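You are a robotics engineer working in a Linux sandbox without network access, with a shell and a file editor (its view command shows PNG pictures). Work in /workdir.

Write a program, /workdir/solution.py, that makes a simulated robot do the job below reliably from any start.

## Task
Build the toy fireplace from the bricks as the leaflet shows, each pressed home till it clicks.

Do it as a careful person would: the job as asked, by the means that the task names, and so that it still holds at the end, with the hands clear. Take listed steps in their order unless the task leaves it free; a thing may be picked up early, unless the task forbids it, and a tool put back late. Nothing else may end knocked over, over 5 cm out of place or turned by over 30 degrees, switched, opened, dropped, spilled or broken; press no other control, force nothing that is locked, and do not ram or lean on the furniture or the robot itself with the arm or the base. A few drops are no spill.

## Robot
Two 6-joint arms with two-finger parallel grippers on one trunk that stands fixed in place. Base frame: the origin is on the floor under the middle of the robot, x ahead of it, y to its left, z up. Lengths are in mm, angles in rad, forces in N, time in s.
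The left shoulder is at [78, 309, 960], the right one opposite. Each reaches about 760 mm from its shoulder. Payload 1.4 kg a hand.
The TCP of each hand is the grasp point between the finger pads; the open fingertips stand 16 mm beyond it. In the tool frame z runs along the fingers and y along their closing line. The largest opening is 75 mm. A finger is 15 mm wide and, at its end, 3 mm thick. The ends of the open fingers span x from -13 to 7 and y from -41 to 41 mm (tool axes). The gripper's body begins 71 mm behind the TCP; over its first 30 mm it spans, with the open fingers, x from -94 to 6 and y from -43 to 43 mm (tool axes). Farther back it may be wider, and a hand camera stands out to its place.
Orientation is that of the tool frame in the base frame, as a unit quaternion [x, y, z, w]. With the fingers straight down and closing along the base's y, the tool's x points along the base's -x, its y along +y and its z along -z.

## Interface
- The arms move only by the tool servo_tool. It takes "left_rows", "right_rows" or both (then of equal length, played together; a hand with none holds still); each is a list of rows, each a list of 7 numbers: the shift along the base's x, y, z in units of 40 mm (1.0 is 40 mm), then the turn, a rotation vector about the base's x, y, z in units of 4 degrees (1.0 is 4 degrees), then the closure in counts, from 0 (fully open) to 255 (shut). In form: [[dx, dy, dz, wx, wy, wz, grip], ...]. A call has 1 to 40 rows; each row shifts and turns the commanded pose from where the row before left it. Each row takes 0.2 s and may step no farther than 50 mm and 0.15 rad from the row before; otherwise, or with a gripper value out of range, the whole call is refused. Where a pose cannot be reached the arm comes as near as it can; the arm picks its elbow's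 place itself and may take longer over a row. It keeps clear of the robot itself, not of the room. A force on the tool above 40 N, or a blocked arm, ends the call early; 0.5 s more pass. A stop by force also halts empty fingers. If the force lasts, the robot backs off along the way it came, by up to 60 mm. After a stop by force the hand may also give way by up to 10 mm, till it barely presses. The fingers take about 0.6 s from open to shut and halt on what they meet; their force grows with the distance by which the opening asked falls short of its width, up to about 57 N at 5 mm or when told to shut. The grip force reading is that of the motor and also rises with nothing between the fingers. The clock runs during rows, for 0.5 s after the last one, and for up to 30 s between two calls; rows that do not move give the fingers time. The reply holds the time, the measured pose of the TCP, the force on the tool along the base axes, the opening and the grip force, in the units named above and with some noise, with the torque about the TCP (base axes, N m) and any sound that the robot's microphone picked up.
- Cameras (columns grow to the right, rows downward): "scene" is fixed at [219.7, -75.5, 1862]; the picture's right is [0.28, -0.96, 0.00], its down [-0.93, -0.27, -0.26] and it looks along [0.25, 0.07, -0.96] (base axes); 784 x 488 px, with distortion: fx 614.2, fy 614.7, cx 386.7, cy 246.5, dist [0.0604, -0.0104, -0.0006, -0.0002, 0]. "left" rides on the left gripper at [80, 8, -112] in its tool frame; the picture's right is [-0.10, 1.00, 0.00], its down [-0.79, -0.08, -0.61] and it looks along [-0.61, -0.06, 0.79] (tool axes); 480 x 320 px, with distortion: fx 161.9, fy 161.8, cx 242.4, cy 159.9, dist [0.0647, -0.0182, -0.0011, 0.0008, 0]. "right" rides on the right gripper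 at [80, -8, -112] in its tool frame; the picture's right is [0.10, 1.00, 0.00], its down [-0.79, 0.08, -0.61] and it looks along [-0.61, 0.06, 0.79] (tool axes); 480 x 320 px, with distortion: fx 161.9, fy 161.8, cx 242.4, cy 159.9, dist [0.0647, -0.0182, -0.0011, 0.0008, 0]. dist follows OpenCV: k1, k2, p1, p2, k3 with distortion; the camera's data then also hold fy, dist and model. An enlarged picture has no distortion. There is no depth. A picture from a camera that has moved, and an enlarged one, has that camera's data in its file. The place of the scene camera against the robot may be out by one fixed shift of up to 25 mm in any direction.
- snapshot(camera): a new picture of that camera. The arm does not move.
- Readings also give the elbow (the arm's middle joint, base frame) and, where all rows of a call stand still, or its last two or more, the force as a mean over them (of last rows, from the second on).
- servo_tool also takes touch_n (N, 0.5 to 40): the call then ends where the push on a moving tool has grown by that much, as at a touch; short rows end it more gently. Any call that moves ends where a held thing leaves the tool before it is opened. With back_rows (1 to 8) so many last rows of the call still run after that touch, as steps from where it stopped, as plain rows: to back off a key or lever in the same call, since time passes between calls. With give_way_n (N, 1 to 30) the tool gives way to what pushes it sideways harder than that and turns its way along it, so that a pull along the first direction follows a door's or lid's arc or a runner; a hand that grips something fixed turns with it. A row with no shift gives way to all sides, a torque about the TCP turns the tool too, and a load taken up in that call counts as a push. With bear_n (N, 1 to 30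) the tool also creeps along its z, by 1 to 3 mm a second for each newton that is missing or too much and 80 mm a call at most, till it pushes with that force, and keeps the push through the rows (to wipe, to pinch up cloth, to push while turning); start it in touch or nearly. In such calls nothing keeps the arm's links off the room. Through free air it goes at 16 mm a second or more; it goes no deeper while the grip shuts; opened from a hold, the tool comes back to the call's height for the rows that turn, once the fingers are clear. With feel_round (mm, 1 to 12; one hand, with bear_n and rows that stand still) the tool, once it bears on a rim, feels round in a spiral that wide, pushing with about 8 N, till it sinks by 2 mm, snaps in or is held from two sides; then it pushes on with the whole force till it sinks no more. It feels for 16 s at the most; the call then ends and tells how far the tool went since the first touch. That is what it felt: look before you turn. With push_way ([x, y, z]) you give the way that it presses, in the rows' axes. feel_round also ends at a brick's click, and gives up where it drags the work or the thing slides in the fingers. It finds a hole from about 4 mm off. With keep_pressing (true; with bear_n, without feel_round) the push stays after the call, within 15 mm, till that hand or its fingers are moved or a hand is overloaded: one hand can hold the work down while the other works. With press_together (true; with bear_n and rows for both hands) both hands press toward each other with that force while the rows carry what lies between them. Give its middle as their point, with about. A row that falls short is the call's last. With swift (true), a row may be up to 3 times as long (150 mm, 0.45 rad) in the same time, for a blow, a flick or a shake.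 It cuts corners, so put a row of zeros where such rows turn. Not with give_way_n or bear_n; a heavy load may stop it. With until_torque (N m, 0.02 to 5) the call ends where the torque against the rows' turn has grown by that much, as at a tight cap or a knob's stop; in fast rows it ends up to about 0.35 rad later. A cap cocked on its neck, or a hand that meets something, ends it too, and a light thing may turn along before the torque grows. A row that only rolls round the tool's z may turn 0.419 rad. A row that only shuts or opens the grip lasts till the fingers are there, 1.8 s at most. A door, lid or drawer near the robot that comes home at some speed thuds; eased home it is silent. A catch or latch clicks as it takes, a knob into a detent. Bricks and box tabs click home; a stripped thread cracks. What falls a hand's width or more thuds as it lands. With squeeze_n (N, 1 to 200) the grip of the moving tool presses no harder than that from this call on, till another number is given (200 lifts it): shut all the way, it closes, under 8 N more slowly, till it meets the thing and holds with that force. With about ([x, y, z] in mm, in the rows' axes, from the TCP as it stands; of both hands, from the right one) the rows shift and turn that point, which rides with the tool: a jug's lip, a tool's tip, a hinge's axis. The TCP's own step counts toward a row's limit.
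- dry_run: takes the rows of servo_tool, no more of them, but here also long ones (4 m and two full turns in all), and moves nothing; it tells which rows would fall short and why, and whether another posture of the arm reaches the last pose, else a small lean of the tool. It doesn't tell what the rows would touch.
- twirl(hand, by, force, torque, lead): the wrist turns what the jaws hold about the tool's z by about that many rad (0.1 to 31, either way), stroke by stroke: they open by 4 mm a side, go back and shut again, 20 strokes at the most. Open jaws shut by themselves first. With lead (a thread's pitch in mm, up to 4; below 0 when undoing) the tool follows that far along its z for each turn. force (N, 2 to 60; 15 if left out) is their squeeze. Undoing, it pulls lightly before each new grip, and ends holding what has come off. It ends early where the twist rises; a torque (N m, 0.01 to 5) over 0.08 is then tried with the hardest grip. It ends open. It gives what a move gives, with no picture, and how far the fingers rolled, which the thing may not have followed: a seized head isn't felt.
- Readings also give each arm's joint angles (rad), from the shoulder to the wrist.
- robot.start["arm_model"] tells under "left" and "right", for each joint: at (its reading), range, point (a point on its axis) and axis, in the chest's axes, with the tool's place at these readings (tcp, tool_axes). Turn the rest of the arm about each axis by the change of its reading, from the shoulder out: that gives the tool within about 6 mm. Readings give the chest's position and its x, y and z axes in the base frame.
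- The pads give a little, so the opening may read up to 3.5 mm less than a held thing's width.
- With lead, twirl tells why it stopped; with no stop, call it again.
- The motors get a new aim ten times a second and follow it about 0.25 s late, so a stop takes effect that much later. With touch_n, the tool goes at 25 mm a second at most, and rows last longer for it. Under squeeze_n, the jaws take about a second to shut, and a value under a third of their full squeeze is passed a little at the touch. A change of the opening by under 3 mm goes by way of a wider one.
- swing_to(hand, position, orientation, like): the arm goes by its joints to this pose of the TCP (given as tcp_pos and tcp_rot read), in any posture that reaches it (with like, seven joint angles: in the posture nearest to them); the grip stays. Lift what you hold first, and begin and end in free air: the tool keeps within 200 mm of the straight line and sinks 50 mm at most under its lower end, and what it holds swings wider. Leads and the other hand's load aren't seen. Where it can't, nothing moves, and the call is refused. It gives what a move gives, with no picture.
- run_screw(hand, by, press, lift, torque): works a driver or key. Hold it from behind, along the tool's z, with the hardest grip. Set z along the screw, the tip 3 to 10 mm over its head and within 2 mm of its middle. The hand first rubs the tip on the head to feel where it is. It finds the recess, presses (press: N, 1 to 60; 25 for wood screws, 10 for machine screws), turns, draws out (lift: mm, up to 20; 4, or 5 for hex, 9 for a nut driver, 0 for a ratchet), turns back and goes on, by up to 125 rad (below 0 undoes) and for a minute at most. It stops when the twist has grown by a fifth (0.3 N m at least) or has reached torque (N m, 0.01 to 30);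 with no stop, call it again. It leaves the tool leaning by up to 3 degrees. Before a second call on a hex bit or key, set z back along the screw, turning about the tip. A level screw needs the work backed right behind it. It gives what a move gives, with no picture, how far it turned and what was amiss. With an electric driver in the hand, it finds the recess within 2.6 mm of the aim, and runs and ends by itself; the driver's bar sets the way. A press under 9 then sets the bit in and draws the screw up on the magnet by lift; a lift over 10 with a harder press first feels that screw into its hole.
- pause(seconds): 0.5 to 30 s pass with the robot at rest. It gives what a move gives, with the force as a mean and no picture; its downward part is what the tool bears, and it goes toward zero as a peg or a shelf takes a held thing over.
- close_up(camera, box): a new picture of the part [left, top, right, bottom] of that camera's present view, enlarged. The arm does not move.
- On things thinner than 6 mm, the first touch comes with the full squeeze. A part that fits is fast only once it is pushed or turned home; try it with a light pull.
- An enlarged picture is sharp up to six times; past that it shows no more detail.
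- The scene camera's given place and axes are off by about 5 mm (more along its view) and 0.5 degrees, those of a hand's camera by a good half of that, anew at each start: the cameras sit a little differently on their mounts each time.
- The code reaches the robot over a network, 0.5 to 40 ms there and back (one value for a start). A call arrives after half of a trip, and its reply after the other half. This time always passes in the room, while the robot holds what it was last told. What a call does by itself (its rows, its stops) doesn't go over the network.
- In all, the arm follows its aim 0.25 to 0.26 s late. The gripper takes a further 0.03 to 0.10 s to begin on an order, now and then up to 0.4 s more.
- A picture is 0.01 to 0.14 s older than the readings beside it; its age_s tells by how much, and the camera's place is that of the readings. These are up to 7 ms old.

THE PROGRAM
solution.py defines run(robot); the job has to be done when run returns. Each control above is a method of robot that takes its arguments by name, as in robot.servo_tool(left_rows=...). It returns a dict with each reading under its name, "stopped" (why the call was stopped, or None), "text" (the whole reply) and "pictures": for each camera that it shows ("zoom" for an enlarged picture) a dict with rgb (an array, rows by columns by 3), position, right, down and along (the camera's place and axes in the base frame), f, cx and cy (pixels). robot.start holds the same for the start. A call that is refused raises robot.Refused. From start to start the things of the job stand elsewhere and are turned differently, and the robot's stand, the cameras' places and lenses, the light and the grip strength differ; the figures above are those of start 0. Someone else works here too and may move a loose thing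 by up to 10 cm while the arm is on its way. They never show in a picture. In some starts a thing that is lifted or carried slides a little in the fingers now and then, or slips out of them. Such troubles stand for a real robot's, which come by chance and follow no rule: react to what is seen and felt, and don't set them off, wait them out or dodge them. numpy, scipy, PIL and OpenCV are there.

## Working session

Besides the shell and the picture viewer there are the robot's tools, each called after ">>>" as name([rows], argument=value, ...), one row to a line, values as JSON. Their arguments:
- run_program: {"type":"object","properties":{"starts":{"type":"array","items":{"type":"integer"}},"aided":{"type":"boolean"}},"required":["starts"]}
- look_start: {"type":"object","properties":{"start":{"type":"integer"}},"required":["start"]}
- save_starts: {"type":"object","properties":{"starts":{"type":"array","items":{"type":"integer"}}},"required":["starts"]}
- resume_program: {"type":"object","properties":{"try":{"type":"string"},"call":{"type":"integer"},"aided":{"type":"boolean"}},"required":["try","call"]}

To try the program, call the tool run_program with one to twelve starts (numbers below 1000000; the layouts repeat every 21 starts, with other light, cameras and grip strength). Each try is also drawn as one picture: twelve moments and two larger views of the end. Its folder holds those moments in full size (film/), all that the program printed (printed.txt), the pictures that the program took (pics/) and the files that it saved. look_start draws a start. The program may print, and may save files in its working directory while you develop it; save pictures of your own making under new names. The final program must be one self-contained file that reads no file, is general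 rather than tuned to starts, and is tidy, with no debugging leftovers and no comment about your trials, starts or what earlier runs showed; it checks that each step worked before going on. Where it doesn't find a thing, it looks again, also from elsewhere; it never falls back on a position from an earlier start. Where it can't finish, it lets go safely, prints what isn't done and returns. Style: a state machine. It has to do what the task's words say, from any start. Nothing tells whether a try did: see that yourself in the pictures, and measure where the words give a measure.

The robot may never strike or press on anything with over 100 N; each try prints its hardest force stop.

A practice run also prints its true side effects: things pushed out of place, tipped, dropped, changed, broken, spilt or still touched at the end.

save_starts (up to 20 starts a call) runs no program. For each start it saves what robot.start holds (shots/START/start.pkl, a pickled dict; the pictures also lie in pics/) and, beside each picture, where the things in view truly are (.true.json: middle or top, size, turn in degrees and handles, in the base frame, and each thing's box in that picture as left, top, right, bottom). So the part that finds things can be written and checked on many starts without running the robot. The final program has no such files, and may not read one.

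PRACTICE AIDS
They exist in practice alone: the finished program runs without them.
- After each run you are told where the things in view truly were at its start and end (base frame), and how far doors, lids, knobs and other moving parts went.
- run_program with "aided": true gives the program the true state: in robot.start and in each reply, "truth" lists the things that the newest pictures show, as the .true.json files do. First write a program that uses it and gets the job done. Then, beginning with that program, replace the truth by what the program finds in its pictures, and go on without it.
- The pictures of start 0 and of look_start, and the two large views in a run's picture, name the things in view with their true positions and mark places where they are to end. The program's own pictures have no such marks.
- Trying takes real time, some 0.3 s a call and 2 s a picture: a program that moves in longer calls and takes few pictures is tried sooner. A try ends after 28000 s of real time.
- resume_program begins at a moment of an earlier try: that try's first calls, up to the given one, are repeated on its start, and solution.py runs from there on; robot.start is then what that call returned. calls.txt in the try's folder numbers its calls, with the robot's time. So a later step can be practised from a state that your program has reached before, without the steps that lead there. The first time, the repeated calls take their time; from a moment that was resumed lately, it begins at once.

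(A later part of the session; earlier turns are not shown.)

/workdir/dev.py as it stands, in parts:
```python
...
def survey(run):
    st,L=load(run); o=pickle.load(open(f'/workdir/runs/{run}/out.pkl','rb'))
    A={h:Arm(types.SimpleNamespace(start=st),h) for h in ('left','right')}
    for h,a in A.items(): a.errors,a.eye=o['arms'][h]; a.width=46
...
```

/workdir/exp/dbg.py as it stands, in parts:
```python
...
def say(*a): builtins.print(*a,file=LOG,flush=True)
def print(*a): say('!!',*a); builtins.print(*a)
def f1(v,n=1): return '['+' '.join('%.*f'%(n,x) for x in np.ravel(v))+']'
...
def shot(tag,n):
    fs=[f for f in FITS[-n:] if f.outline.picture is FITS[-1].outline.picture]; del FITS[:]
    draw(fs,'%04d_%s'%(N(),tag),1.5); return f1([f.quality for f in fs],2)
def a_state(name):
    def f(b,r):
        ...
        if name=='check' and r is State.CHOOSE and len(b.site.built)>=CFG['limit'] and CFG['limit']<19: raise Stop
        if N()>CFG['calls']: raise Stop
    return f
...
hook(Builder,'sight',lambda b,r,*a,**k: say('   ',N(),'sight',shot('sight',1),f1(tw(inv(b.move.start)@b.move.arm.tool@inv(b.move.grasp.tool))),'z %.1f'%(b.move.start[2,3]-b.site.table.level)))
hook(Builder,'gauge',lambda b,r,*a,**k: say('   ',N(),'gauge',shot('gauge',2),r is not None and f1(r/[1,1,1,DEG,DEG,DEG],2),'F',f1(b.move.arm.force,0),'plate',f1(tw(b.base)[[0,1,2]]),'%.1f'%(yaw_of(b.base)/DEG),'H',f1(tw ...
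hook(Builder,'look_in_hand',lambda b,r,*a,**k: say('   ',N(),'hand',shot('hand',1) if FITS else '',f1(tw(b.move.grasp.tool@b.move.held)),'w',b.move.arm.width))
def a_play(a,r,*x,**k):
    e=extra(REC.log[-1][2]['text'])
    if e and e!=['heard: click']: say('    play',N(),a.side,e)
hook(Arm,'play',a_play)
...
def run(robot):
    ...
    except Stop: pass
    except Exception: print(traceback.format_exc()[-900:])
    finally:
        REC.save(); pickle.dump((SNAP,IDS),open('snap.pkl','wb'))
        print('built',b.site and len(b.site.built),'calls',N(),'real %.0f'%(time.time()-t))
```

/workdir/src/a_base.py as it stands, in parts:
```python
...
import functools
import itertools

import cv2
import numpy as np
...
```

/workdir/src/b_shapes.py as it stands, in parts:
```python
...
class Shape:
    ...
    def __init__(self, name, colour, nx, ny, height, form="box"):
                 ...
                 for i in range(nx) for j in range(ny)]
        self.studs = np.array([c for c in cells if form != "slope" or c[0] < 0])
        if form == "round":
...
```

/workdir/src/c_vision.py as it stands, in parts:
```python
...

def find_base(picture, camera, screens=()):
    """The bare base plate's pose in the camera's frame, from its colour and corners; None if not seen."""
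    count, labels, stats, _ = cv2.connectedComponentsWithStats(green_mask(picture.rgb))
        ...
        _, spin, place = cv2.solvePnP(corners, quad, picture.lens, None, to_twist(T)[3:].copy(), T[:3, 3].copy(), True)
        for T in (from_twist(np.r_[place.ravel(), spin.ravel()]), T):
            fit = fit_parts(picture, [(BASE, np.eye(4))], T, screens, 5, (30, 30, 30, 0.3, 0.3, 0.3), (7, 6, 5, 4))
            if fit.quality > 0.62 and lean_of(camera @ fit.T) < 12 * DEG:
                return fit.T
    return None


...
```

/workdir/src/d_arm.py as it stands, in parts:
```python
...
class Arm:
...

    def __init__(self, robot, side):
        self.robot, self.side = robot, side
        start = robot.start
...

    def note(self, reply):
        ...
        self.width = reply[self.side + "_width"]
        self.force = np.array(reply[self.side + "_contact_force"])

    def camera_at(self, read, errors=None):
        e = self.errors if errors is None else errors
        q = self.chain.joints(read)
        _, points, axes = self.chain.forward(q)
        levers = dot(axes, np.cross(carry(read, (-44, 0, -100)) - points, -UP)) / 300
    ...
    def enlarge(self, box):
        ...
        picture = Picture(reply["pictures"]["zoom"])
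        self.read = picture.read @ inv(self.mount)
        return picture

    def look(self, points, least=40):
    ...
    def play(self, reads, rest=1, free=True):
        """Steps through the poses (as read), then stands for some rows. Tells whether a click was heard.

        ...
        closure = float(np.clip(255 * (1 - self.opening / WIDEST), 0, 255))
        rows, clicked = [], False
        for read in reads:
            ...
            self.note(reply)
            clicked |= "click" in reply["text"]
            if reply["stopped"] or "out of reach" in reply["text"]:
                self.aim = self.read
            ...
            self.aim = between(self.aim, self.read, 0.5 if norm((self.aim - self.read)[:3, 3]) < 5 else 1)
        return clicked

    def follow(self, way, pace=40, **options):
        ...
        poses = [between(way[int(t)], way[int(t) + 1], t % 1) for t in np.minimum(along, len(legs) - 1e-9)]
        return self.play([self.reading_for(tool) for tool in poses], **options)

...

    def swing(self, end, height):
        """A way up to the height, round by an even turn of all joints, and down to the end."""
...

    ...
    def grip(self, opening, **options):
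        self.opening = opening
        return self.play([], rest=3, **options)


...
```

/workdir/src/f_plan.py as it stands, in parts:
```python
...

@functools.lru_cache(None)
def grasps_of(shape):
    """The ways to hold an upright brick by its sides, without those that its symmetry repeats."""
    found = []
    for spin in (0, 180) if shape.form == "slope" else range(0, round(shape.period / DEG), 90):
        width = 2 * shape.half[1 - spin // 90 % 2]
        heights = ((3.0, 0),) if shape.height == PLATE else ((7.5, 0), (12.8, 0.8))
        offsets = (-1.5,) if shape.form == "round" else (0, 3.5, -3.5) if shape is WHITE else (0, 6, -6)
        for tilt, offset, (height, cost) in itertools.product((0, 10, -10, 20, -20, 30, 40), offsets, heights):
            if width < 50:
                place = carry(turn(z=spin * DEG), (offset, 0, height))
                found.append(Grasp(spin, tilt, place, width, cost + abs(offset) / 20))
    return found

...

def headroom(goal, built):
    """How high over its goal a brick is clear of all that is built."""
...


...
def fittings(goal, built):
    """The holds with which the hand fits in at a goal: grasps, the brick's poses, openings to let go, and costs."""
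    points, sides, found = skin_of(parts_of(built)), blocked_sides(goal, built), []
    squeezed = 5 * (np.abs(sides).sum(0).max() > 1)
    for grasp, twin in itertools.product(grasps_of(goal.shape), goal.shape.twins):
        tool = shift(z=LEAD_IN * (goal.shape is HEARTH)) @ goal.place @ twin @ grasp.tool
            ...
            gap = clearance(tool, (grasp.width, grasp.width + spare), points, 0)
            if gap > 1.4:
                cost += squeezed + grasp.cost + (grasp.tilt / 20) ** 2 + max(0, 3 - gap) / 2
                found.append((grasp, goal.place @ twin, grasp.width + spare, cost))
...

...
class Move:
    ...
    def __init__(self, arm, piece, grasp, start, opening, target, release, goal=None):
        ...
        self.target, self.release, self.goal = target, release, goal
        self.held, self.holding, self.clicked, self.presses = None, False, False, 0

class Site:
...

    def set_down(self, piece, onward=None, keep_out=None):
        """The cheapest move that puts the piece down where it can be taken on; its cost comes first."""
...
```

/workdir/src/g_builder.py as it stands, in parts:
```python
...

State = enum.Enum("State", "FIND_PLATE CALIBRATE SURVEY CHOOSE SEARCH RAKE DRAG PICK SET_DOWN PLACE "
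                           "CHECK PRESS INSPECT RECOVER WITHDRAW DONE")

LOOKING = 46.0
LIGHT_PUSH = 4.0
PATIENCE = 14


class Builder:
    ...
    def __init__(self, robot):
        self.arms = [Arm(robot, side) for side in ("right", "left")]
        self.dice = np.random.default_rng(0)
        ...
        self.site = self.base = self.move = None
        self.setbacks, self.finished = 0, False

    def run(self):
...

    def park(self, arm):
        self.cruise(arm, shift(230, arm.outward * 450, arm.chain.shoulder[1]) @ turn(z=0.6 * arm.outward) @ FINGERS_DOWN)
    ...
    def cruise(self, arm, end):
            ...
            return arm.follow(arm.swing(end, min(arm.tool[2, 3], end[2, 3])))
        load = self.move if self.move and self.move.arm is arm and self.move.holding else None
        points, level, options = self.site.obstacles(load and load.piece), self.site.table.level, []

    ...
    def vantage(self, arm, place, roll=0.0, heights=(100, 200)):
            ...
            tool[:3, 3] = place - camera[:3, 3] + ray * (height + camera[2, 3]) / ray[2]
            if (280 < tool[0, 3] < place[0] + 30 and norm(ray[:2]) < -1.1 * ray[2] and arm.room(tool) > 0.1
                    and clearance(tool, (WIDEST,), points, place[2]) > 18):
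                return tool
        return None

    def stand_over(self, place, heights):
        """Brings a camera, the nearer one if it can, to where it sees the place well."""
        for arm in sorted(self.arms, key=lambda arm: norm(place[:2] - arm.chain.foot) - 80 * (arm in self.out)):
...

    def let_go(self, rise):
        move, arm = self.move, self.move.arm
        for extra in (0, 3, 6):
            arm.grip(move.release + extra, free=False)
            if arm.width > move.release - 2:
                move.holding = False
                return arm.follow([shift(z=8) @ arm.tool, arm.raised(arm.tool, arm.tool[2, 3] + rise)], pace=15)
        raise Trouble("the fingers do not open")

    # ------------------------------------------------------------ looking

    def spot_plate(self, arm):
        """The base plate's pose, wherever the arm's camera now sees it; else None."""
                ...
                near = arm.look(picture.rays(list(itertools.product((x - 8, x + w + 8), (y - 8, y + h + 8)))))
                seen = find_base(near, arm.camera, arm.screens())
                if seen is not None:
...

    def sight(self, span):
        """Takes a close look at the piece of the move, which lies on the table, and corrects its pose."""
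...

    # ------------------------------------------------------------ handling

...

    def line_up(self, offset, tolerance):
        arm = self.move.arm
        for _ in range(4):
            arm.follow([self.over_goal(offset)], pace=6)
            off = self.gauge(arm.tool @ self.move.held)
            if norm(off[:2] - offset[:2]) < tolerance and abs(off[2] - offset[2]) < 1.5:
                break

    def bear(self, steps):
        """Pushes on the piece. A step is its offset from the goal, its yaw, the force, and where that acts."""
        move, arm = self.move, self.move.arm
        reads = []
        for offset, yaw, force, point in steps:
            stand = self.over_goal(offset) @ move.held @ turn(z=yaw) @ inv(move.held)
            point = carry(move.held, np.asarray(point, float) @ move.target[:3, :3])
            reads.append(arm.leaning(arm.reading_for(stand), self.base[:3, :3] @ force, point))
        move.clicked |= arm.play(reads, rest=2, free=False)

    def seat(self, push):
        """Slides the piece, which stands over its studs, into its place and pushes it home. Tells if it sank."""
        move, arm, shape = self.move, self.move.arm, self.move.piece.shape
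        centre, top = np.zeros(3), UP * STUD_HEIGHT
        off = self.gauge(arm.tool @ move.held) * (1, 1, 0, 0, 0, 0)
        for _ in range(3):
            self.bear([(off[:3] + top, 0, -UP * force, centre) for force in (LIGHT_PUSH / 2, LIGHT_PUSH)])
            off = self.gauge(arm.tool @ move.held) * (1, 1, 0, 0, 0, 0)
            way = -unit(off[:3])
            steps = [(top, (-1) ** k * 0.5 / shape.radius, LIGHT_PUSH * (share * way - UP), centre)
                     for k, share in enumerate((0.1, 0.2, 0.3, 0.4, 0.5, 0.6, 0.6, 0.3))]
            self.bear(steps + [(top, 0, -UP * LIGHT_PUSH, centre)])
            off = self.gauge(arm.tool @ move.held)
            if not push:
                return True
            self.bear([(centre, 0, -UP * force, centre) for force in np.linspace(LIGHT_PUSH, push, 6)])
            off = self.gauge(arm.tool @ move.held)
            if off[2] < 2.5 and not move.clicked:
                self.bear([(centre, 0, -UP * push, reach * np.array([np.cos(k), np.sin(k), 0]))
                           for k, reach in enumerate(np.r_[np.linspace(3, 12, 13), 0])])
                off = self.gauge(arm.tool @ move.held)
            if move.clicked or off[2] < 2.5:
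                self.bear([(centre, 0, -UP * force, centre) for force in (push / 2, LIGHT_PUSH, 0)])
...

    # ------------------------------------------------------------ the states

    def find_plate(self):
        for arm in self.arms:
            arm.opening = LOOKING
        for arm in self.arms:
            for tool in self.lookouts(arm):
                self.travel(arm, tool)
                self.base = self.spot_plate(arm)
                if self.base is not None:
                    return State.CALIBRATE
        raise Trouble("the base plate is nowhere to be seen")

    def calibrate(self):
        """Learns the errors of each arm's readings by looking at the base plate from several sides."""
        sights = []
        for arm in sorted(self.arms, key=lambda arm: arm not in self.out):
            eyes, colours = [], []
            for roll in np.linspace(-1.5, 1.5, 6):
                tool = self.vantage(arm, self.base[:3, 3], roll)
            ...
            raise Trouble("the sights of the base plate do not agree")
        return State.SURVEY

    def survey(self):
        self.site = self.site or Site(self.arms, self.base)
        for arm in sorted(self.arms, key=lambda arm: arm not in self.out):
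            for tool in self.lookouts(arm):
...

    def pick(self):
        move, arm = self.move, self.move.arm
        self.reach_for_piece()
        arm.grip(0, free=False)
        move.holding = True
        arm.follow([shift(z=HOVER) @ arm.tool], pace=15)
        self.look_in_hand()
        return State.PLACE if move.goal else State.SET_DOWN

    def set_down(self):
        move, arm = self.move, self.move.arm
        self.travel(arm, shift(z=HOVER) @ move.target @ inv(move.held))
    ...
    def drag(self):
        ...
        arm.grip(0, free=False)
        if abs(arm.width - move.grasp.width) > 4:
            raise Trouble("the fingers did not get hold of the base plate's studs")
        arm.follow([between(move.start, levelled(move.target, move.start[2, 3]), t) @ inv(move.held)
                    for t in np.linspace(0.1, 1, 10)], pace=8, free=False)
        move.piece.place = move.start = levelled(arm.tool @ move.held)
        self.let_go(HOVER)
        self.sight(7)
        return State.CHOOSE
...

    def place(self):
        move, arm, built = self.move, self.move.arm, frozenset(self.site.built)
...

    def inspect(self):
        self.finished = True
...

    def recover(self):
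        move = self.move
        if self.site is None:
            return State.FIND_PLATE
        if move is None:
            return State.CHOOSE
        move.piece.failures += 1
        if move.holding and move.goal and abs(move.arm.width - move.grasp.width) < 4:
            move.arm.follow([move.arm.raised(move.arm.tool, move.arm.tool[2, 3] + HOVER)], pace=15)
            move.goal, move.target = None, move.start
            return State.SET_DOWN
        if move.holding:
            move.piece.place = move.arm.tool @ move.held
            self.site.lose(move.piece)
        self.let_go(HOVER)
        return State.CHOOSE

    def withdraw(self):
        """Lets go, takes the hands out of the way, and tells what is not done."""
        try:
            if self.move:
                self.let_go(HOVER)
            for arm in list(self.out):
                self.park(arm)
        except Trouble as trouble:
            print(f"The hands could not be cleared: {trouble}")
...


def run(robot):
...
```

View /workdir/tmp/a.png

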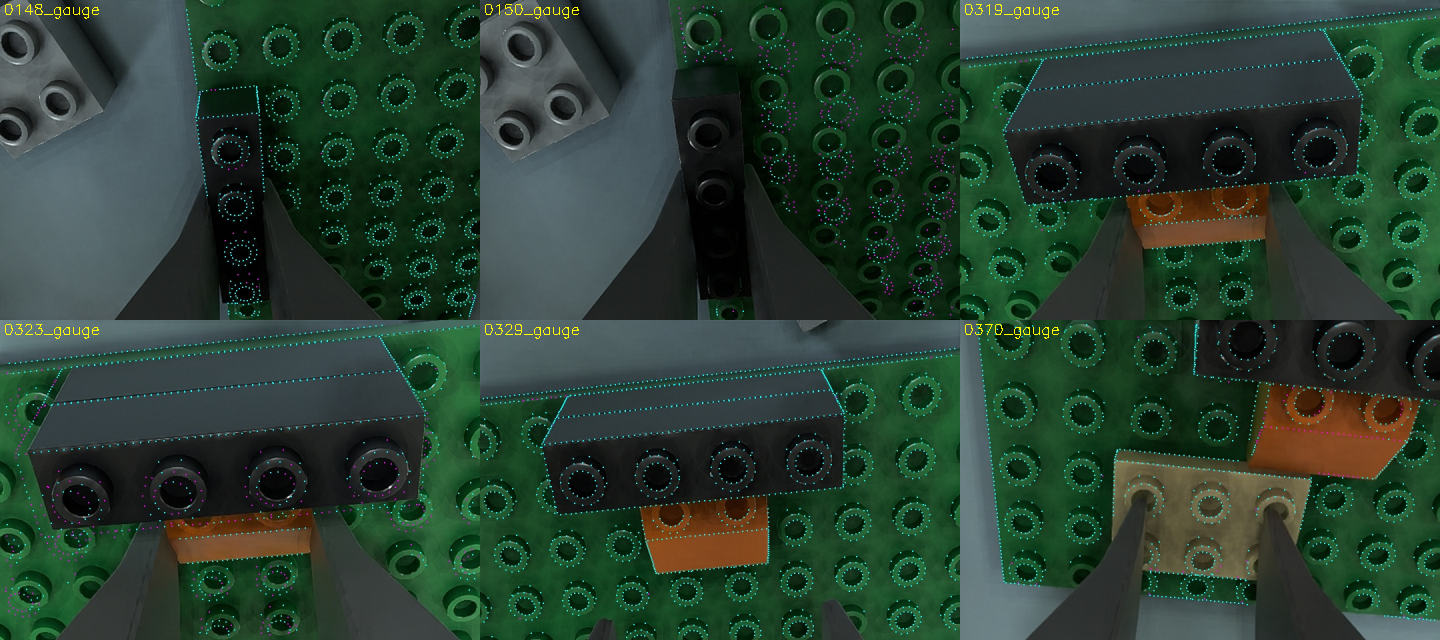

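```bash
cd /workdir && python3 - <<'EOF'
import sys; sys.path.insert(0,'/workdir')
from sub import *
g='src/g_builder.py'
# sounds
sub('src/d_arm.py','''"""Steps through the poses (as read), then stands for some rows. Tells whether a click was heard.''','''"""Steps through the poses (as read), then stands for some rows.''')
sub('src/d_arm.py','rows, clicked = [], False','rows = []')
sub('src/d_arm.py','''            clicked |= "click" in reply["text"]
''','')
sub('src/d_arm.py','''        return clicked
''','')
sub('src/d_arm.py','return self.play([self.reading_for','self.play([self.reading_for')
sub('src/d_arm.py','return self.play([], rest=3','self.play([], rest=3')
sub('src/d_arm.py','''    def __init__(self, robot, side):
        self.robot, self.side = robot, side''','''    def __init__(self, robot, side, sounds):
        self.robot, self.side, self.sounds = robot, side, sounds''')
sub('src/d_arm.py','''        self.force = np.array(reply[self.side + "_contact_force"])
''','''        self.force = np.array(reply[self.side + "_contact_force"])
        self.listen(reply)

    def listen(self, reply):
        self.sounds += re.findall("click|pop", str(reply.get("heard")))
''')
sub('src/d_arm.py','''        self.read = picture.read @ inv(self.mount)
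''','''        self.read = picture.read @ inv(self.mount)
        self.listen(reply)
''')
sub('src/a_base.py','import itertools\n','import itertools\nimport re\n')
sub('dev.py','start=st),h)','start=st),h,[])')
# find_base with parts
sub('src/c_vision.py','''def find_base(picture, camera, screens=()):
    """The bare base plate's pose in the camera's frame, from its colour and corners; None if not seen."""''','''def find_base(picture, camera, screens, built=()):
    """The base plate's pose in the camera's frame, from its colour and corners; None if not seen."""''')
between('src/c_vision.py','        for T in (from_twist(np.r_[place.ravel()','    return None\n\n\nclass Fit','''        for T in (from_twist(np.r_[place.ravel(), spin.ravel()]), T):
            fit = max((fit_parts(picture, parts_of(built), T @ twin, screens, 5, (30, 30, 30, 0.3, 0.3, 0.3), (7, 6, 5, 4))
                       for twin in BASE.twins[:2 if built else 1]), key=lambda fit: fit.quality)
            if fit.quality > 0.7 and lean_of(camera @ fit.T) < 12 * DEG:
                return fit.T
''')
# shy offset
between('src/f_plan.py','@functools.lru_cache(None)\ndef blocked_sides','def headroom','''@functools.lru_cache(None)
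def berth_of(goal, built):
    """The sidestep that keeps a brick farthest from its neighbours on its way down, and the gap that it leaves."""
    points = skin_of(parts_of(built))
    points = points[points[:, 2] > goal.place[2, 3] + 5]
    options = []
    for step in 2.8 * np.array(list(itertools.product((0, 1, -1), (0, 1, -1), (0,)))):
        beside = np.abs(carry(inv(shift(*step) @ goal.place), points)[:, :2]) - goal.shape.half
        options.append((step, beside.max(1).min(initial=3.2)))
    return max(options, key=lambda option: option[1] - 0.1 * norm(option[0]))


''')
sub('src/f_plan.py','''    points, sides, found = skin_of(parts_of(built)), blocked_sides(goal, built), []
    squeezed = 5 * (np.abs(sides).sum(0).max() > 1)
''','''    points, (sidestep, berth), found = skin_of(parts_of(built)), berth_of(goal, built), []
''')
sub('src/f_plan.py','''            if gap > 1.4:
                cost += squeezed + grasp.cost''','''            if gap > 1.4 and clearance(shift(*sidestep + 9 * UP) @ tool, (grasp.width,), points, 0) > 1.4:
                cost += 5 * (berth < 2) + grasp.cost''')
sub('src/f_plan.py','self.held, self.holding, self.clicked, self.presses = None, False, False, 0','self.held, self.holding, self.placed, self.presses = None, False, False, 0')
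sub(g,'''State = enum.Enum("State", "FIND_PLATE CALIBRATE SURVEY CHOOSE SEARCH RAKE DRAG PICK SET_DOWN PLACE "
                           "CHECK PRESS INSPECT RECOVER WITHDRAW DONE")''','''State = enum.Enum("State", "FIND_PLATE CALIBRATE SURVEY CHOOSE SEARCH RAKE DRAG PICK SET_DOWN CARRY SEAT "
                           "CHECK PRESS INSPECT RECOVER WITHDRAW DONE")''')
sub(g,'''        self.arms = [Arm(robot, side) for side in ("right", "left")]''','''        self.sounds = []
        self.arms = [Arm(robot, side, self.sounds) for side in ("right", "left")]''')
sub(g,'''        self.setbacks, self.finished = 0, False
''','''        self.setbacks, self.plate_lost, self.finished = 0, True, False

    @property
    def clicked(self):
        return self.sounds[-1:] == ["click"]
''')
sub(g,'if (280 < tool[0, 3] < place[0] + 30 and','if (250 < tool[0, 3] < max(place[0] + 30, 350) and')
between(g,'    def let_go(','    # -----','''    def let_go(self, rise):
        move, arm = self.move, self.move.arm
        for extra in (0, 3, 6):
            arm.grip(move.release + extra, free=False)
            if arm.width > move.release - 2:
                move.holding = False
                return arm.lift(rise)
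        raise Trouble("the fingers do not open")

''')
sub('src/d_arm.py','''    def swing(self''','''    def lift(self, rise):
        self.follow([self.raised(self.tool, self.tool[2, 3] + rise * share) for share in (0.3, 0.65, 1)], pace=15)

    def swing(self''')
sub(g,'seen = find_base(near, arm.camera, arm.screens())','seen = find_base(near, arm.camera, self.screens(arm), self.site.built if self.site else ())')
sub(g,'''        load = self.move if self.move and self.move.arm is arm and self.move.holding else None
''','''        load = self.load(arm)
''')
sub(g,'''    def park(self''','''    def load(self, arm):
        """The move, if this arm holds its piece."""
        return self.move if self.move and self.move.arm is arm and self.move.holding else None

    def park(self''')
sub(g,'''    def spot_plate(self''','''    def screens(self, arm):
        load = self.load(arm)
        return arm.screens() + ([load.piece.shape.hull.moved(inv(arm.eye) @ load.held)] if load else [])

    def spot_plate(self''')
between(g,'    def sight(','    # ------------------------------------------------------------ handling','''    def look_at_model(self, arm):
        """Corrects the base plate's pose from a picture of all of it."""
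        parts, view = parts_of(self.site.built), inv(arm.camera)
        picture = arm.look(carry(view @ self.base, skin_of(parts) * (1.2, 1.3, 1)))
        fit = fit_parts(picture, parts, view @ self.base, self.screens(arm), 13, (5, 5, 5, 0.02, 0.02, 0.05),
                        turns=np.arange(-3, 4) * 0.02, count=3)
        self.plate_lost = fit.quality < 0.68
        if self.plate_lost:
            raise Trouble("the base plate is not where it was")
        self.note_base(arm.camera @ fit.T)
        return fit

    def note_base(self, base):
        self.base, self.site.plate.place = base, levelled(base, self.site.table.level)

    def sight(self, span):
        """Takes a close look at the piece of the move, which lies loose, and corrects its pose."""
        move, arm, shape = self.move, self.move.arm, self.move.piece.shape
        if shape is BASE:
            fit = self.look_at_model(arm)
        else:
            picture = arm.look_at(carry(move.start, shape.middle), shape.radius + span + 5)
            fit = fit_parts(picture, alone(shape), inv(arm.camera) @ move.start, arm.screens(), span,
                            (5, 5, 3, 0.01, 0.01, 0.1), turns=np.arange(-2, 3) * span / shape.radius / 4, count=2)
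            if fit.quality < 0.6:
                self.site.lose(move.piece)
                raise Trouble(f"the {shape.name} is not where it was")
        move.piece.place = move.start = levelled(arm.camera @ fit.T)

    def gauge(self, span=3.0, again=True):
        """Measures the piece under the hand against its goal; gives its offset (base plate's axes)."""
        move, arm, parts = self.move, self.move.arm, parts_of(self.site.built)
        shape, seen = move.piece.shape, inv(arm.eye) @ move.held
        ring = COMPASS * (shape.radius + 14 + span)
        foot = carry(inv(arm.camera) @ self.base, move.target[:3, 3] * (1, 1, 0) + ring)
        picture = arm.look(np.vstack([carry(seen, shape.middle + ring), foot]))
        model = fit_parts(picture, parts, inv(arm.camera) @ self.base, arm.screens() + [shape.hull.moved(seen)],
                          span, (5, 5, 5, 0.02, 0.02, 0.05), turns=(-0.02, 0, 0.02), count=2)
        if model.quality < 0.7 and again:
            self.look_at_model(arm)
            return self.gauge(again=False)
        walls = [solid.moved(model.T @ place) for kind, place in parts[1:] for solid in kind.solids]
        piece = fit_parts(picture, alone(shape), seen, arm.screens() + walls, 0, (0.7, 0.7, 0.7, 0.01, 0.01, 0.01))
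        if piece.quality < 0.7 or not move.holding:
            anew = fit_parts(picture, alone(shape), seen, arm.screens() + walls, 5, (3, 3, 3, 0.03, 0.03, 0.03), count=2)
            piece = max(piece, anew, key=lambda fit: fit.quality)
        if min(piece.quality, model.quality) < 0.55:
            raise Trouble(f"the {shape.name} is not seen at its place")
        self.note_base(arm.camera @ model.T)
        move.held = arm.eye @ piece.T
        return (inv(model.T) @ piece.T - move.target)[:3, 3]

    def check_grip(self):
        move, width = self.move, self.move.arm.width
        if abs(width + 1.2 - move.grasp.width) > 3:
            raise Trouble(f"the fingers stand {width:.0f} mm apart, which does not fit the {move.piece.shape.name}")

    def look_in_hand(self):
        move, arm, shape = self.move, self.move.arm, self.move.piece.shape
        self.check_grip()
        picture = arm.look_at(carry(arm.tool @ move.held, shape.middle), shape.radius + 10)
        fit = fit_parts(picture, alone(shape), inv(arm.eye) @ move.held, arm.screens(), 4, (3, 3, 3, 0.03, 0.03, 0.03))
        if fit.quality < 0.6:
            raise Trouble(f"the {shape.name} does not sit right in the fingers")
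        move.held = arm.eye @ fit.T

''')
between(g,'    def line_up(','    # ------------------------------------------------------------ the states','''    def line_up(self, offset, tolerance):
        for _ in range(3):
            self.move.arm.follow([self.over_goal(offset)], pace=6)
            miss = self.gauge() - offset
            if miss[2] > 3.5:
                raise Trouble(f"something is under the {self.move.piece.shape.name}")
            if norm(miss[:2]) < tolerance:
                break

    def bear(self, offset, forces, yaws=0.0, points=0.0):
        """Puts forces on the piece, which stands this far off its goal; each with a yaw, and at a point beside its middle."""
        move, arm, reads = self.move, self.move.arm, []
        for force, yaw, point in zip(forces, np.zeros(len(forces)) + yaws, np.zeros_like(forces) + points):
            stand = arm.reading_for(self.over_goal(offset) @ move.held @ turn(z=yaw) @ inv(move.held))
            reads.append(arm.leaning(stand, self.base[:3, :3] @ force, carry(move.held, point)))
        arm.play(reads, rest=2, free=False)

    def feel(self):
        """Gauges a piece that stands on the model, which may have slid along with it."""
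        move, arm = self.move, self.move.arm
        place = arm.tool @ move.held
        adrift = (place - self.base @ move.target)[:2, 3]
        self.base = shift(*adrift / 2) @ self.base
        off = self.gauge(min(8, 3 + norm(adrift) / 2))
        ray = self.base[:3, :3].T @ (place - arm.camera)[:3, 3]
        depth_error = np.clip(off[2] - np.clip(off[2], LEAD_IN, STUD_HEIGHT), -0.8, 0.8) * (off[2] > SUNK)
        return off - np.r_[ray[:2] / ray[2] * depth_error, 0]

    def nudge(self, off, strength):
        """Wriggles the piece toward its goal, where it drops onto the studs."""
        way = -unit(off * (1, 1, 0))
        shares = np.array([0.3, 0.6, 0.8, 1, 1, 1, 1, 0.5, 0]) * strength
        yaws = np.r_[0.5, -1, 1, -1, 1, -1, 1, -1, 0] * 0.5 / self.move.piece.shape.radius
        self.bear(UP * STUD_HEIGHT, LIGHT_PUSH * (shares[:, None] * way - UP), yaws)

    def push_home(self, rocking):
        most = min(12 + 3 * self.move.piece.shape.sockets, 29)
        ramp = np.linspace(LIGHT_PUSH, most, 6)
        circle = np.arange(14.0 if rocking else 2)
        forces = np.r_[ramp, 0 * circle + most, ramp[-2::-2]]
        points = np.zeros((len(forces), 3))
        points[6:-3, :2] = rocking * np.c_[np.cos(circle), np.sin(circle)] * np.minimum(3 + circle, 10)[:, None]
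        self.bear(0 * UP, -forces[:, None] * UP, points=points)

    def work_in(self, press):
        """Works the piece, which hangs just over its place, onto its studs. Tells if it went on."""
        move = self.move
        off = (inv(self.base) @ move.arm.tool @ move.held - move.target)[:3, 3]
        self.bear(np.r_[off[:2], min(off[2], STUD_HEIGHT)], np.outer((-0.5, -1), LIGHT_PUSH * UP))
        off, went_on = self.feel(), False
        for attempt in range(5):
            if off[2] > SUNK and (attempt or off[2] > LEAD_IN + 0.3 or norm(off[:2]) > 0.5):
                self.nudge(off, 0.3 + 0.07 * attempt)
                off = self.feel()
            if norm(off[:2]) < 1.2 or off[2] < SUNK:
                for rocking in (False, True) if press else ():
                    if not self.clicked and (off[2] < SUNK or not rocking):
                        self.push_home(rocking)
                        off = 0 * UP if self.clicked else self.feel()
                went_on = off[2] < (SUNK if press else STUD_HEIGHT + 0.5)
            if went_on or norm(off[:2]) > 6:
                break
        self.bear(off, np.zeros((1, 3)))
        return went_on

''')
between(g,'    def find_plate(','    def calibrate(','''    def find_plate(self):
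        for arm in sorted(self.arms, key=lambda arm: arm not in self.out):
            arm.opening = 0 if self.load(arm) else LOOKING
            for tool in self.lookouts(arm):
                self.travel(arm, tool)
                base = self.spot_plate(arm)
                if base is not None and self.site:
                    self.note_base(base)
                    self.plate_lost = False
                    return self.resume()
                if base is not None:
                    self.base = base
                    return State.CALIBRATE
        raise Trouble("the base plate is nowhere to be seen")

''')
sub(g,'''            eyes, colours = [], []
''','''            arm.opening, eyes, colours = LOOKING, [], []
''')
sub(g,'''        return State.SURVEY

    def survey(self):
        self.site = self.site or Site(self.arms, self.base)
''','''        self.site, self.plate_lost = Site(self.arms, self.base), False
        return State.SURVEY

    def survey(self):
''')
between(g,'    def pick(self','    def set_down(','''    def pick(self):
        move, arm = self.move, self.move.arm
        self.reach_for_piece()
        arm.grip(0, free=False)
        self.check_grip()
        move.holding = True
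        arm.lift(HOVER)
        self.check_grip()
        return State.CARRY if move.goal else State.SET_DOWN

''')
sub(g,'''        if abs(arm.width - move.grasp.width) > 4:
            raise Trouble("the fingers did not get hold of the base plate's studs")
''','''        self.check_grip()
''')
sub(g,'''        move.piece.place = move.start = levelled(arm.tool @ move.held)
        self.let_go(HOVER)
        self.sight(7)''','''        self.note_base(levelled(arm.tool @ move.held))
        self.let_go(HOVER)
        self.look_at_model(arm)''')
between(g,'    def place(self','    def inspect(','''    def carry(self):
        """Brings the piece to just over its place."""
        move, arm, built = self.move, self.move.arm, frozenset(self.site.built)
        sidestep = berth_of(move.goal, built)[0]
        self.travel(arm, self.over_goal(sidestep + UP * headroom(move.goal, built)))
        self.look_in_hand()
        self.look_at_model(arm)
        above = self.over_goal(sidestep + UP * headroom(move.goal, built))
        if norm((above - arm.tool)[:2, 3]) > 1.5:
            arm.follow([above], pace=6)
        self.line_up(sidestep + UP * (STUD_HEIGHT + 6), 3)
        return State.SEAT

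    def seat(self):
        """Works the piece onto its studs. It is pressed home in the hand where the fingers have room for that."""
        move, built = self.move, frozenset(self.site.built)
        self.sounds.clear()
        for _ in range(3):
            self.line_up(berth_of(move.goal, built)[0] / 4 + UP * (STUD_HEIGHT + 2.5), 1.4)
            move.placed = True
            if self.work_in(press=move.piece.shape is not HEARTH):
                self.let_go(headroom(move.goal, built) + 10)
                return State.CHECK
            move.placed = False
        raise Trouble(f"the {move.piece.shape.name} does not go onto its studs")

    def check(self):
        move, site = self.move, self.site
        move.held = inv(move.arm.tool) @ self.base @ shift(z=0 if self.clicked else 2) @ move.target
        off = self.gauge(5)
        move.piece.place = levelled(move.arm.tool @ move.held)
        if norm(off) < 2.5 and (self.clicked or move.presses > 2):
            site.loose.remove(move.piece)
            site.built.append(move.goal)
            self.setbacks = 0
            return State.CHOOSE
        if move.presses > 2:
            move.placed = False
            raise Trouble(f"the {move.piece.shape.name} does not go home")
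        return State.PRESS

    def press(self):
        """Pushes a piece that stands in its place home with the fingertips on its studs."""
        move = self.move
        move.presses += 1
        move.arm, grasp = self.site.pressing(move)
        arm, rise = move.arm, headroom(move.goal, self.site.built)
        arm.opening, place = grasp.width, self.base @ shift(z=2) @ move.target
        self.travel(arm, shift(z=rise) @ place @ grasp.tool)
        for height in (7, 2):
            move.held = inv(arm.tool) @ place
            self.gauge(5)
            place = levelled(arm.tool @ move.held)
            arm.follow([shift(z=height) @ place @ grasp.tool], pace=6)
        move.held = inv(shift(z=-2) @ arm.tool) @ place
        self.work_in(press=True)
        arm.lift(rise)
        return State.CHECK

''')
between(g,'    def recover(','    def withdraw(','''    def recover(self):
        """Gets the hand clear after a step that failed."""
        move = self.move
        if move:
            arm = move.arm
            move.piece.failures += 1
            if move.holding and arm.width < 5:
                move.holding = False
                if not move.placed:
                    move.piece.place = arm.tool @ move.held
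                    self.site.lose(move.piece)
            if move.holding and not move.placed:
                arm.lift(HOVER)
            else:
                self.let_go(HOVER)
        return State.FIND_PLATE if self.plate_lost else self.resume()

    def resume(self):
        move = self.move
        if move and move.holding:
            if move.goal and move.piece.failures % 3:
                return State.CARRY
            move.goal, move.target = None, move.start
            return State.SET_DOWN
        if move and move.placed:
            if move.presses < 3:
                return State.PRESS
            self.site.lose(move.piece)
        return State.CHOOSE

''')
sub(g,'LIGHT_PUSH = 4.0\n','LIGHT_PUSH = 4.0\nSUNK = 2.0\n')
sub('src/b_shapes.py','''        self.studs = np.array(''','''        self.sockets = 2 * ny if form == "arch" else nx * ny
        self.studs = np.array(''')
sub('exp/dbg.py',"r is not None and f1(r/[1,1,1,DEG,DEG,DEG],2),'F',f1(b.move.arm.force,0),'plate',f1(tw(b.base)[[0,1,2]]),'%.1f'%(yaw_of(b.base)/DEG),'H',f1(tw(b.move.grasp.tool@b.move.held)),'CLICK'*b.move.clicked))",
 "r is not None and f1(r,2),f1(tw(inv(b.base)@b.move.arm.tool@b.move.held@inv(b.move.target))[3:]),'F %.0f'%b.move.arm.force[2],f1(tw(b.base)[[0,1,2]]),'%.1f'%(yaw_of(b.base)/DEG),'H',f1(tw(b.move.grasp.tool@b.move.held))))\nhook(Builder,'look_at_model',lambda b,r,*a,**k: say('   ',N(),'model',shot('model',1),f1(tw(b.base)[:3]),'%.1f'%(yaw_of(b.base)/DEG)))\nhook(Builder,'nudge',lambda b,r,off,s: say('   ',N(),'nudge',f1(off,2),'%.2f'%s))\nhook(Builder,'push_home',lambda b,r,k: say('   ',N(),'rock' if k else 'push',b.sounds))")
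sub('exp/dbg.py',"    fs=[f for f in FITS[-n:]","    if not FITS: return ''\n    fs=[f for f in FITS[-n:]")
sub('exp/dbg.py',"shot('gauge',2)","shot('gauge',3)")
sub('exp/dbg.py',"    e=extra(REC.log[-1][2]['text'])\n","    e=[l for l in extra(REC.log[-1][2]['text']) if not l.startswith('stops so far')]\n")
sub('exp/dbg.py',"def print(*a): say('!!',*a); builtins.print(*a)","def print(*a): say('!!',*a)")
sub('exp/dbg.py',"except Exception: print(traceback.format_exc()[-900:])","except Exception: builtins.print(traceback.format_exc()[-900:])")
sub('exp/dbg.py',"        print('built'","        builtins.print('built'")
sub('exp/dbg.py',"        if N()>CFG['calls']: raise Stop","        if N()>CFG['calls'] or b.setbacks>CFG.get('setbacks',99): raise Stop")
EOF
echo "CFG['limit']=19; CFG['calls']=1000; CFG['setbacks']=5" > exp/cfg.py; ./build.sh rec dbg cfg
```

```text
(no output)
```

>>> run_program(starts=[8,6,3], aided=true)

```text
start 8: the program ran to its end; ended at 1129 s after 842 calls; force stops 0; side effects: none; picture: runs/015_start8/film.png
truly, at the start (base frame, mm): green base plate middle [391.0, -15.0, 745.0], turned -90.0 degrees; black one-by-four brick middle [363.0, 436.0, 752.0], turned 23.0 degrees; black one-by-four brick middle [397.0, -333.0, 752.0], turned 27.0 degrees; orange two-by-two sloped brick middle [295.0, -110.0, 752.0], turned -78.0 degrees; beige two-by-three building plate middle [485.0, 27.0, 745.0], turned 25.0 degrees; beige two-by-three building plate middle [486.0, -153.0, 745.0], turned -83.0 degrees; red two-by-two brick middle [348.0, 254.0, 752.0], turned 29.0 degrees; red two-by-two brick middle [519.0, 261.0, 752.0], turned 8.0 degrees; red two-by-two brick middle [565.0, 341.0, 752.0], turned 68.0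 degrees; red two-by-two brick middle [234.0, -114.0, 752.0], turned 107.0 degrees; white two-by-six arch brick middle [360.0, -251.0, 752.0], turned 152.0 degrees; white one-by-two brick middle [507.0, -387.0, 752.0], turned -102.0 degrees; white one-by-two brick middle [499.0, 130.0, 752.0], turned 159.0 degrees; brown two-by-four building plate middle [412.0, 136.0, 745.0], turned -68.0 degrees; brown two-by-four building plate middle [249.0, 159.0, 745.0], turned -48.0 degrees; grey two-by-two sloped brick middle [244.0, -294.0, 752.0], turned -84.0 degrees
truly, at the end (base frame, mm): green base plate middle [401.0, -31.0, 745.0], turned -91.0 degrees; black one-by-four brick middle [361.0, -30.0, 758.0], turned -91.0 degrees; black one-by-four brick middle [361.0, -30.0, 777.0], turned 89.0 degrees; orange two-by-two sloped brick middle [385.0, -31.0, 758.0], turned -1.0 degrees; beige two-by-three building plate middle [417.0, -7.0, 752.0], turned -91.0 degrees; beige two-by-three building plate middle [417.0, -55.0, 752.0], turned -91.0 degrees; red two-by-two brick middle [386.0, 17.0, 777.0], turned -1.0 degrees; red two-by-two brick middle [386.0, 17.0, 758.0], turned -1.0 degrees; red two-by-two brick middle [384.0, -79.0, 777.0], turned -1.0 degrees; red two-by-two brick middle [384.0, -79.0, 758.0], turned 89.0 degrees; white two-by-six arch brick middle [385.0, -31.0, 796.0], turned -91.0 degrees; white one-by-two brick middle [384.0, -87.0, 796.0], turned 179.0 degrees; white one-by-two brick middle [386.0, 25.0, 797.0], turned 179.0 degrees; brown two-by-four building plate middle [384.0, -63.0, 809.0], turned -91.0 degrees; brown two-by-four building plate middle [385.0, 1.0, 809.0], turned -91.0 degrees; grey two-by-two sloped brick middle [385.0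, -47.0, 822.0], turned -91.0 degrees
built 19 calls 842 real 1565

start 6: the program ran to its end; ended at 1012 s after 758 calls; force stops 0; side effects: none; picture: runs/015_start6/film.png
truly, at the start (base frame, mm): green base plate middle [483.0, -186.0, 745.0], turned -92.0 degrees; black one-by-four brick middle [426.0, -22.0, 752.0], turned 95.0 degrees; black one-by-four brick middle [512.0, -345.0, 752.0], turned 8.0 degrees; orange two-by-two sloped brick middle [323.0, -244.0, 752.0], turned 98.0 degrees; beige two-by-three building plate middle [338.0, -46.0, 745.0], turned 178.0 degrees; beige two-by-three building plate middle [491.0, -473.0, 745.0], turned -122.0 degrees; red two-by-two brick middle [405.0, 330.0, 752.0], turned -64.0 degrees; red two-by-two brick middle [454.0, 108.0, 752.0], turned 18.0 degrees; red two-by-two brick middle [555.0, 126.0, 752.0], turned 76.0 degrees; red two-by-two brick middle [308.0, -299.0, 752.0], turned -144.0 degrees; white two-by-six arch brick middle [380.0, -336.0, 752.0], turned 70.0 degrees; white one-by-two brick middle [585.0, -302.0, 752.0], turned -4.0 degrees; white one-by-two brick middle [558.0, -64.0, 752.0], turned 147.0 degrees; brown two-by-four building plate middle [590.0, -151.0, 745.0], turned 83.0 degrees; brown two-by-four building plate middle [369.0, 133.0, 745.0], turned -23.0 degrees; grey two-by-two sloped brick middle [427.0, -481.0, 752.0], turned -12.0 degrees
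truly, at the end (base frame, mm): green base plate middle [476.0, -187.0, 745.0], turned -94.0 degrees; black one-by-four brick middle [436.0, -184.0, 777.0], turned 86.0 degrees; black one-by-four brick middle [436.0, -184.0, 758.0], turned 86.0 degrees; orange two-by-two sloped brick middle [460.0, -185.0, 758.0], turned -4.0 degrees; beige two-by-three building plate middle [494.0, -164.0, 752.0], turned -94.0 degrees; beige two-by-three building plate middle [491.0, -211.0, 752.0], turned -94.0 degrees; red two-by-two brick middle [457.0, -233.0, 777.0], turned 176.0 degrees; red two-by-two brick middle [463.0, -138.0, 758.0], turned 86.0 degrees; red two-by-two brick middle [463.0, -138.0, 777.0], turned 86.0 degrees; red two-by-two brick middle [457.0, -233.0, 758.0], turned -94.0 degrees; white two-by-six arch brick middle [460.0, -186.0, 796.0], turned -94.0 degrees; white one-by-two brick middle [457.0, -241.0, 796.0], turned -4.0 degrees; white one-by-two brick middle [464.0, -130.0, 796.0], turned 176.0 degrees; brown two-by-four building plate middle [462.0, -154.0, 809.0], turned -94.0 degrees; brown two-by-four building plate middle [458.0, -217.0, 809.0], turned -94.0 degrees; grey two-by-two sloped brick middle [461.0, -170.0, 822.0], turned 86.0 degrees
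built 19 calls 758 real 1439

start 3: the program ran to its end; ended at 1117 s after 806 calls; force stops 0; side effects: none; picture: runs/015_start3/film.png
truly, at the start (base frame, mm): green base plate middle [506.0, -114.0, 745.0], turned 97.0 degrees; black one-by-four brick middle [689.0, 91.0, 752.0], turned 13.0 degrees; black one-by-four brick middle [404.0, -231.0, 752.0], turned -67.0 degrees; orange two-by-two sloped brick middle [374.0, -543.0, 752.0], turned 51.0 degrees; beige two-by-three building plate middle [562.0, 113.0, 745.0], turned 146.0 degrees; beige two-by-three building plate middle [504.0, -548.0, 745.0], turned 65.0 degrees; red two-by-two brick middle [485.0, 170.0, 752.0], turned -47.0 degrees; red two-by-two brick middle [569.0, 216.0, 752.0], turned -173.0 degrees; red two-by-two brick middle [557.0, 299.0, 752.0], turned -21.0 degrees; red two-by-two brick middle [425.0, -426.0, 752.0], turned -35.0 degrees; white two-by-six arch brick middle [540.0, -313.0, 752.0], turned -160.0 degrees; white one-by-two brick middle [397.0, -155.0, 752.0], turned -112.0 degrees; white one-by-two brick middle [408.0, -85.0, 752.0], turned 168.0 degrees; brown two-by-four building plate middle [466.0, 247.0, 745.0], turned -80.0 degrees; brown two-by-four building plate middle [608.0, -36.0, 745.0], turned -105.0 degrees; grey two-by-two sloped brick middle [417.0, -364.0, 752.0], turned -104.0 degrees
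truly, at the end (base frame, mm): green base plate middle [504.0, -116.0, 745.0], turned 96.0 degrees; black one-by-four brick middle [465.0, -120.0, 777.0], turned 96.0 degrees; black one-by-four brick middle [464.0, -120.0, 758.0], turned -84.0 degrees; orange two-by-two sloped brick middle [488.0, -118.0, 758.0], turned 6.0 degrees; beige two-by-three building plate middle [522.0, -138.0, 752.0], turned 96.0 degrees; beige two-by-three building plate middle [518.0, -91.0, 752.0], turned 96.0 degrees; red two-by-two brick middle [484.0, -70.0, 758.0], turned 6.0 degrees; red two-by-two brick middle [493.0, -165.0, 777.0], turned 96.0 degrees; red two-by-two brick middle [484.0, -70.0, 777.0], turned -174.0 degrees; red two-by-two brick middle [493.0, -165.0, 758.0], turned 6.0 degrees; white two-by-six arch brick middle [488.0, -118.0, 796.0], turned -84.0 degrees; white one-by-two brick middle [483.0, -62.0, 797.0], turned 6.0 degrees; white one-by-two brick middle [494.0, -173.0, 796.0], turned 5.0 degrees; brown two-by-four building plate middle [492.0, -149.0, 809.0], turned -85.0 degrees; brown two-by-four building plate middle [485.0, -86.0, 809.0], turned -84.0 degrees; grey two-by-two sloped brick middle [487.0, -102.0, 822.0], turned 96.0 degrees
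built 19 calls 806 real 1578
```

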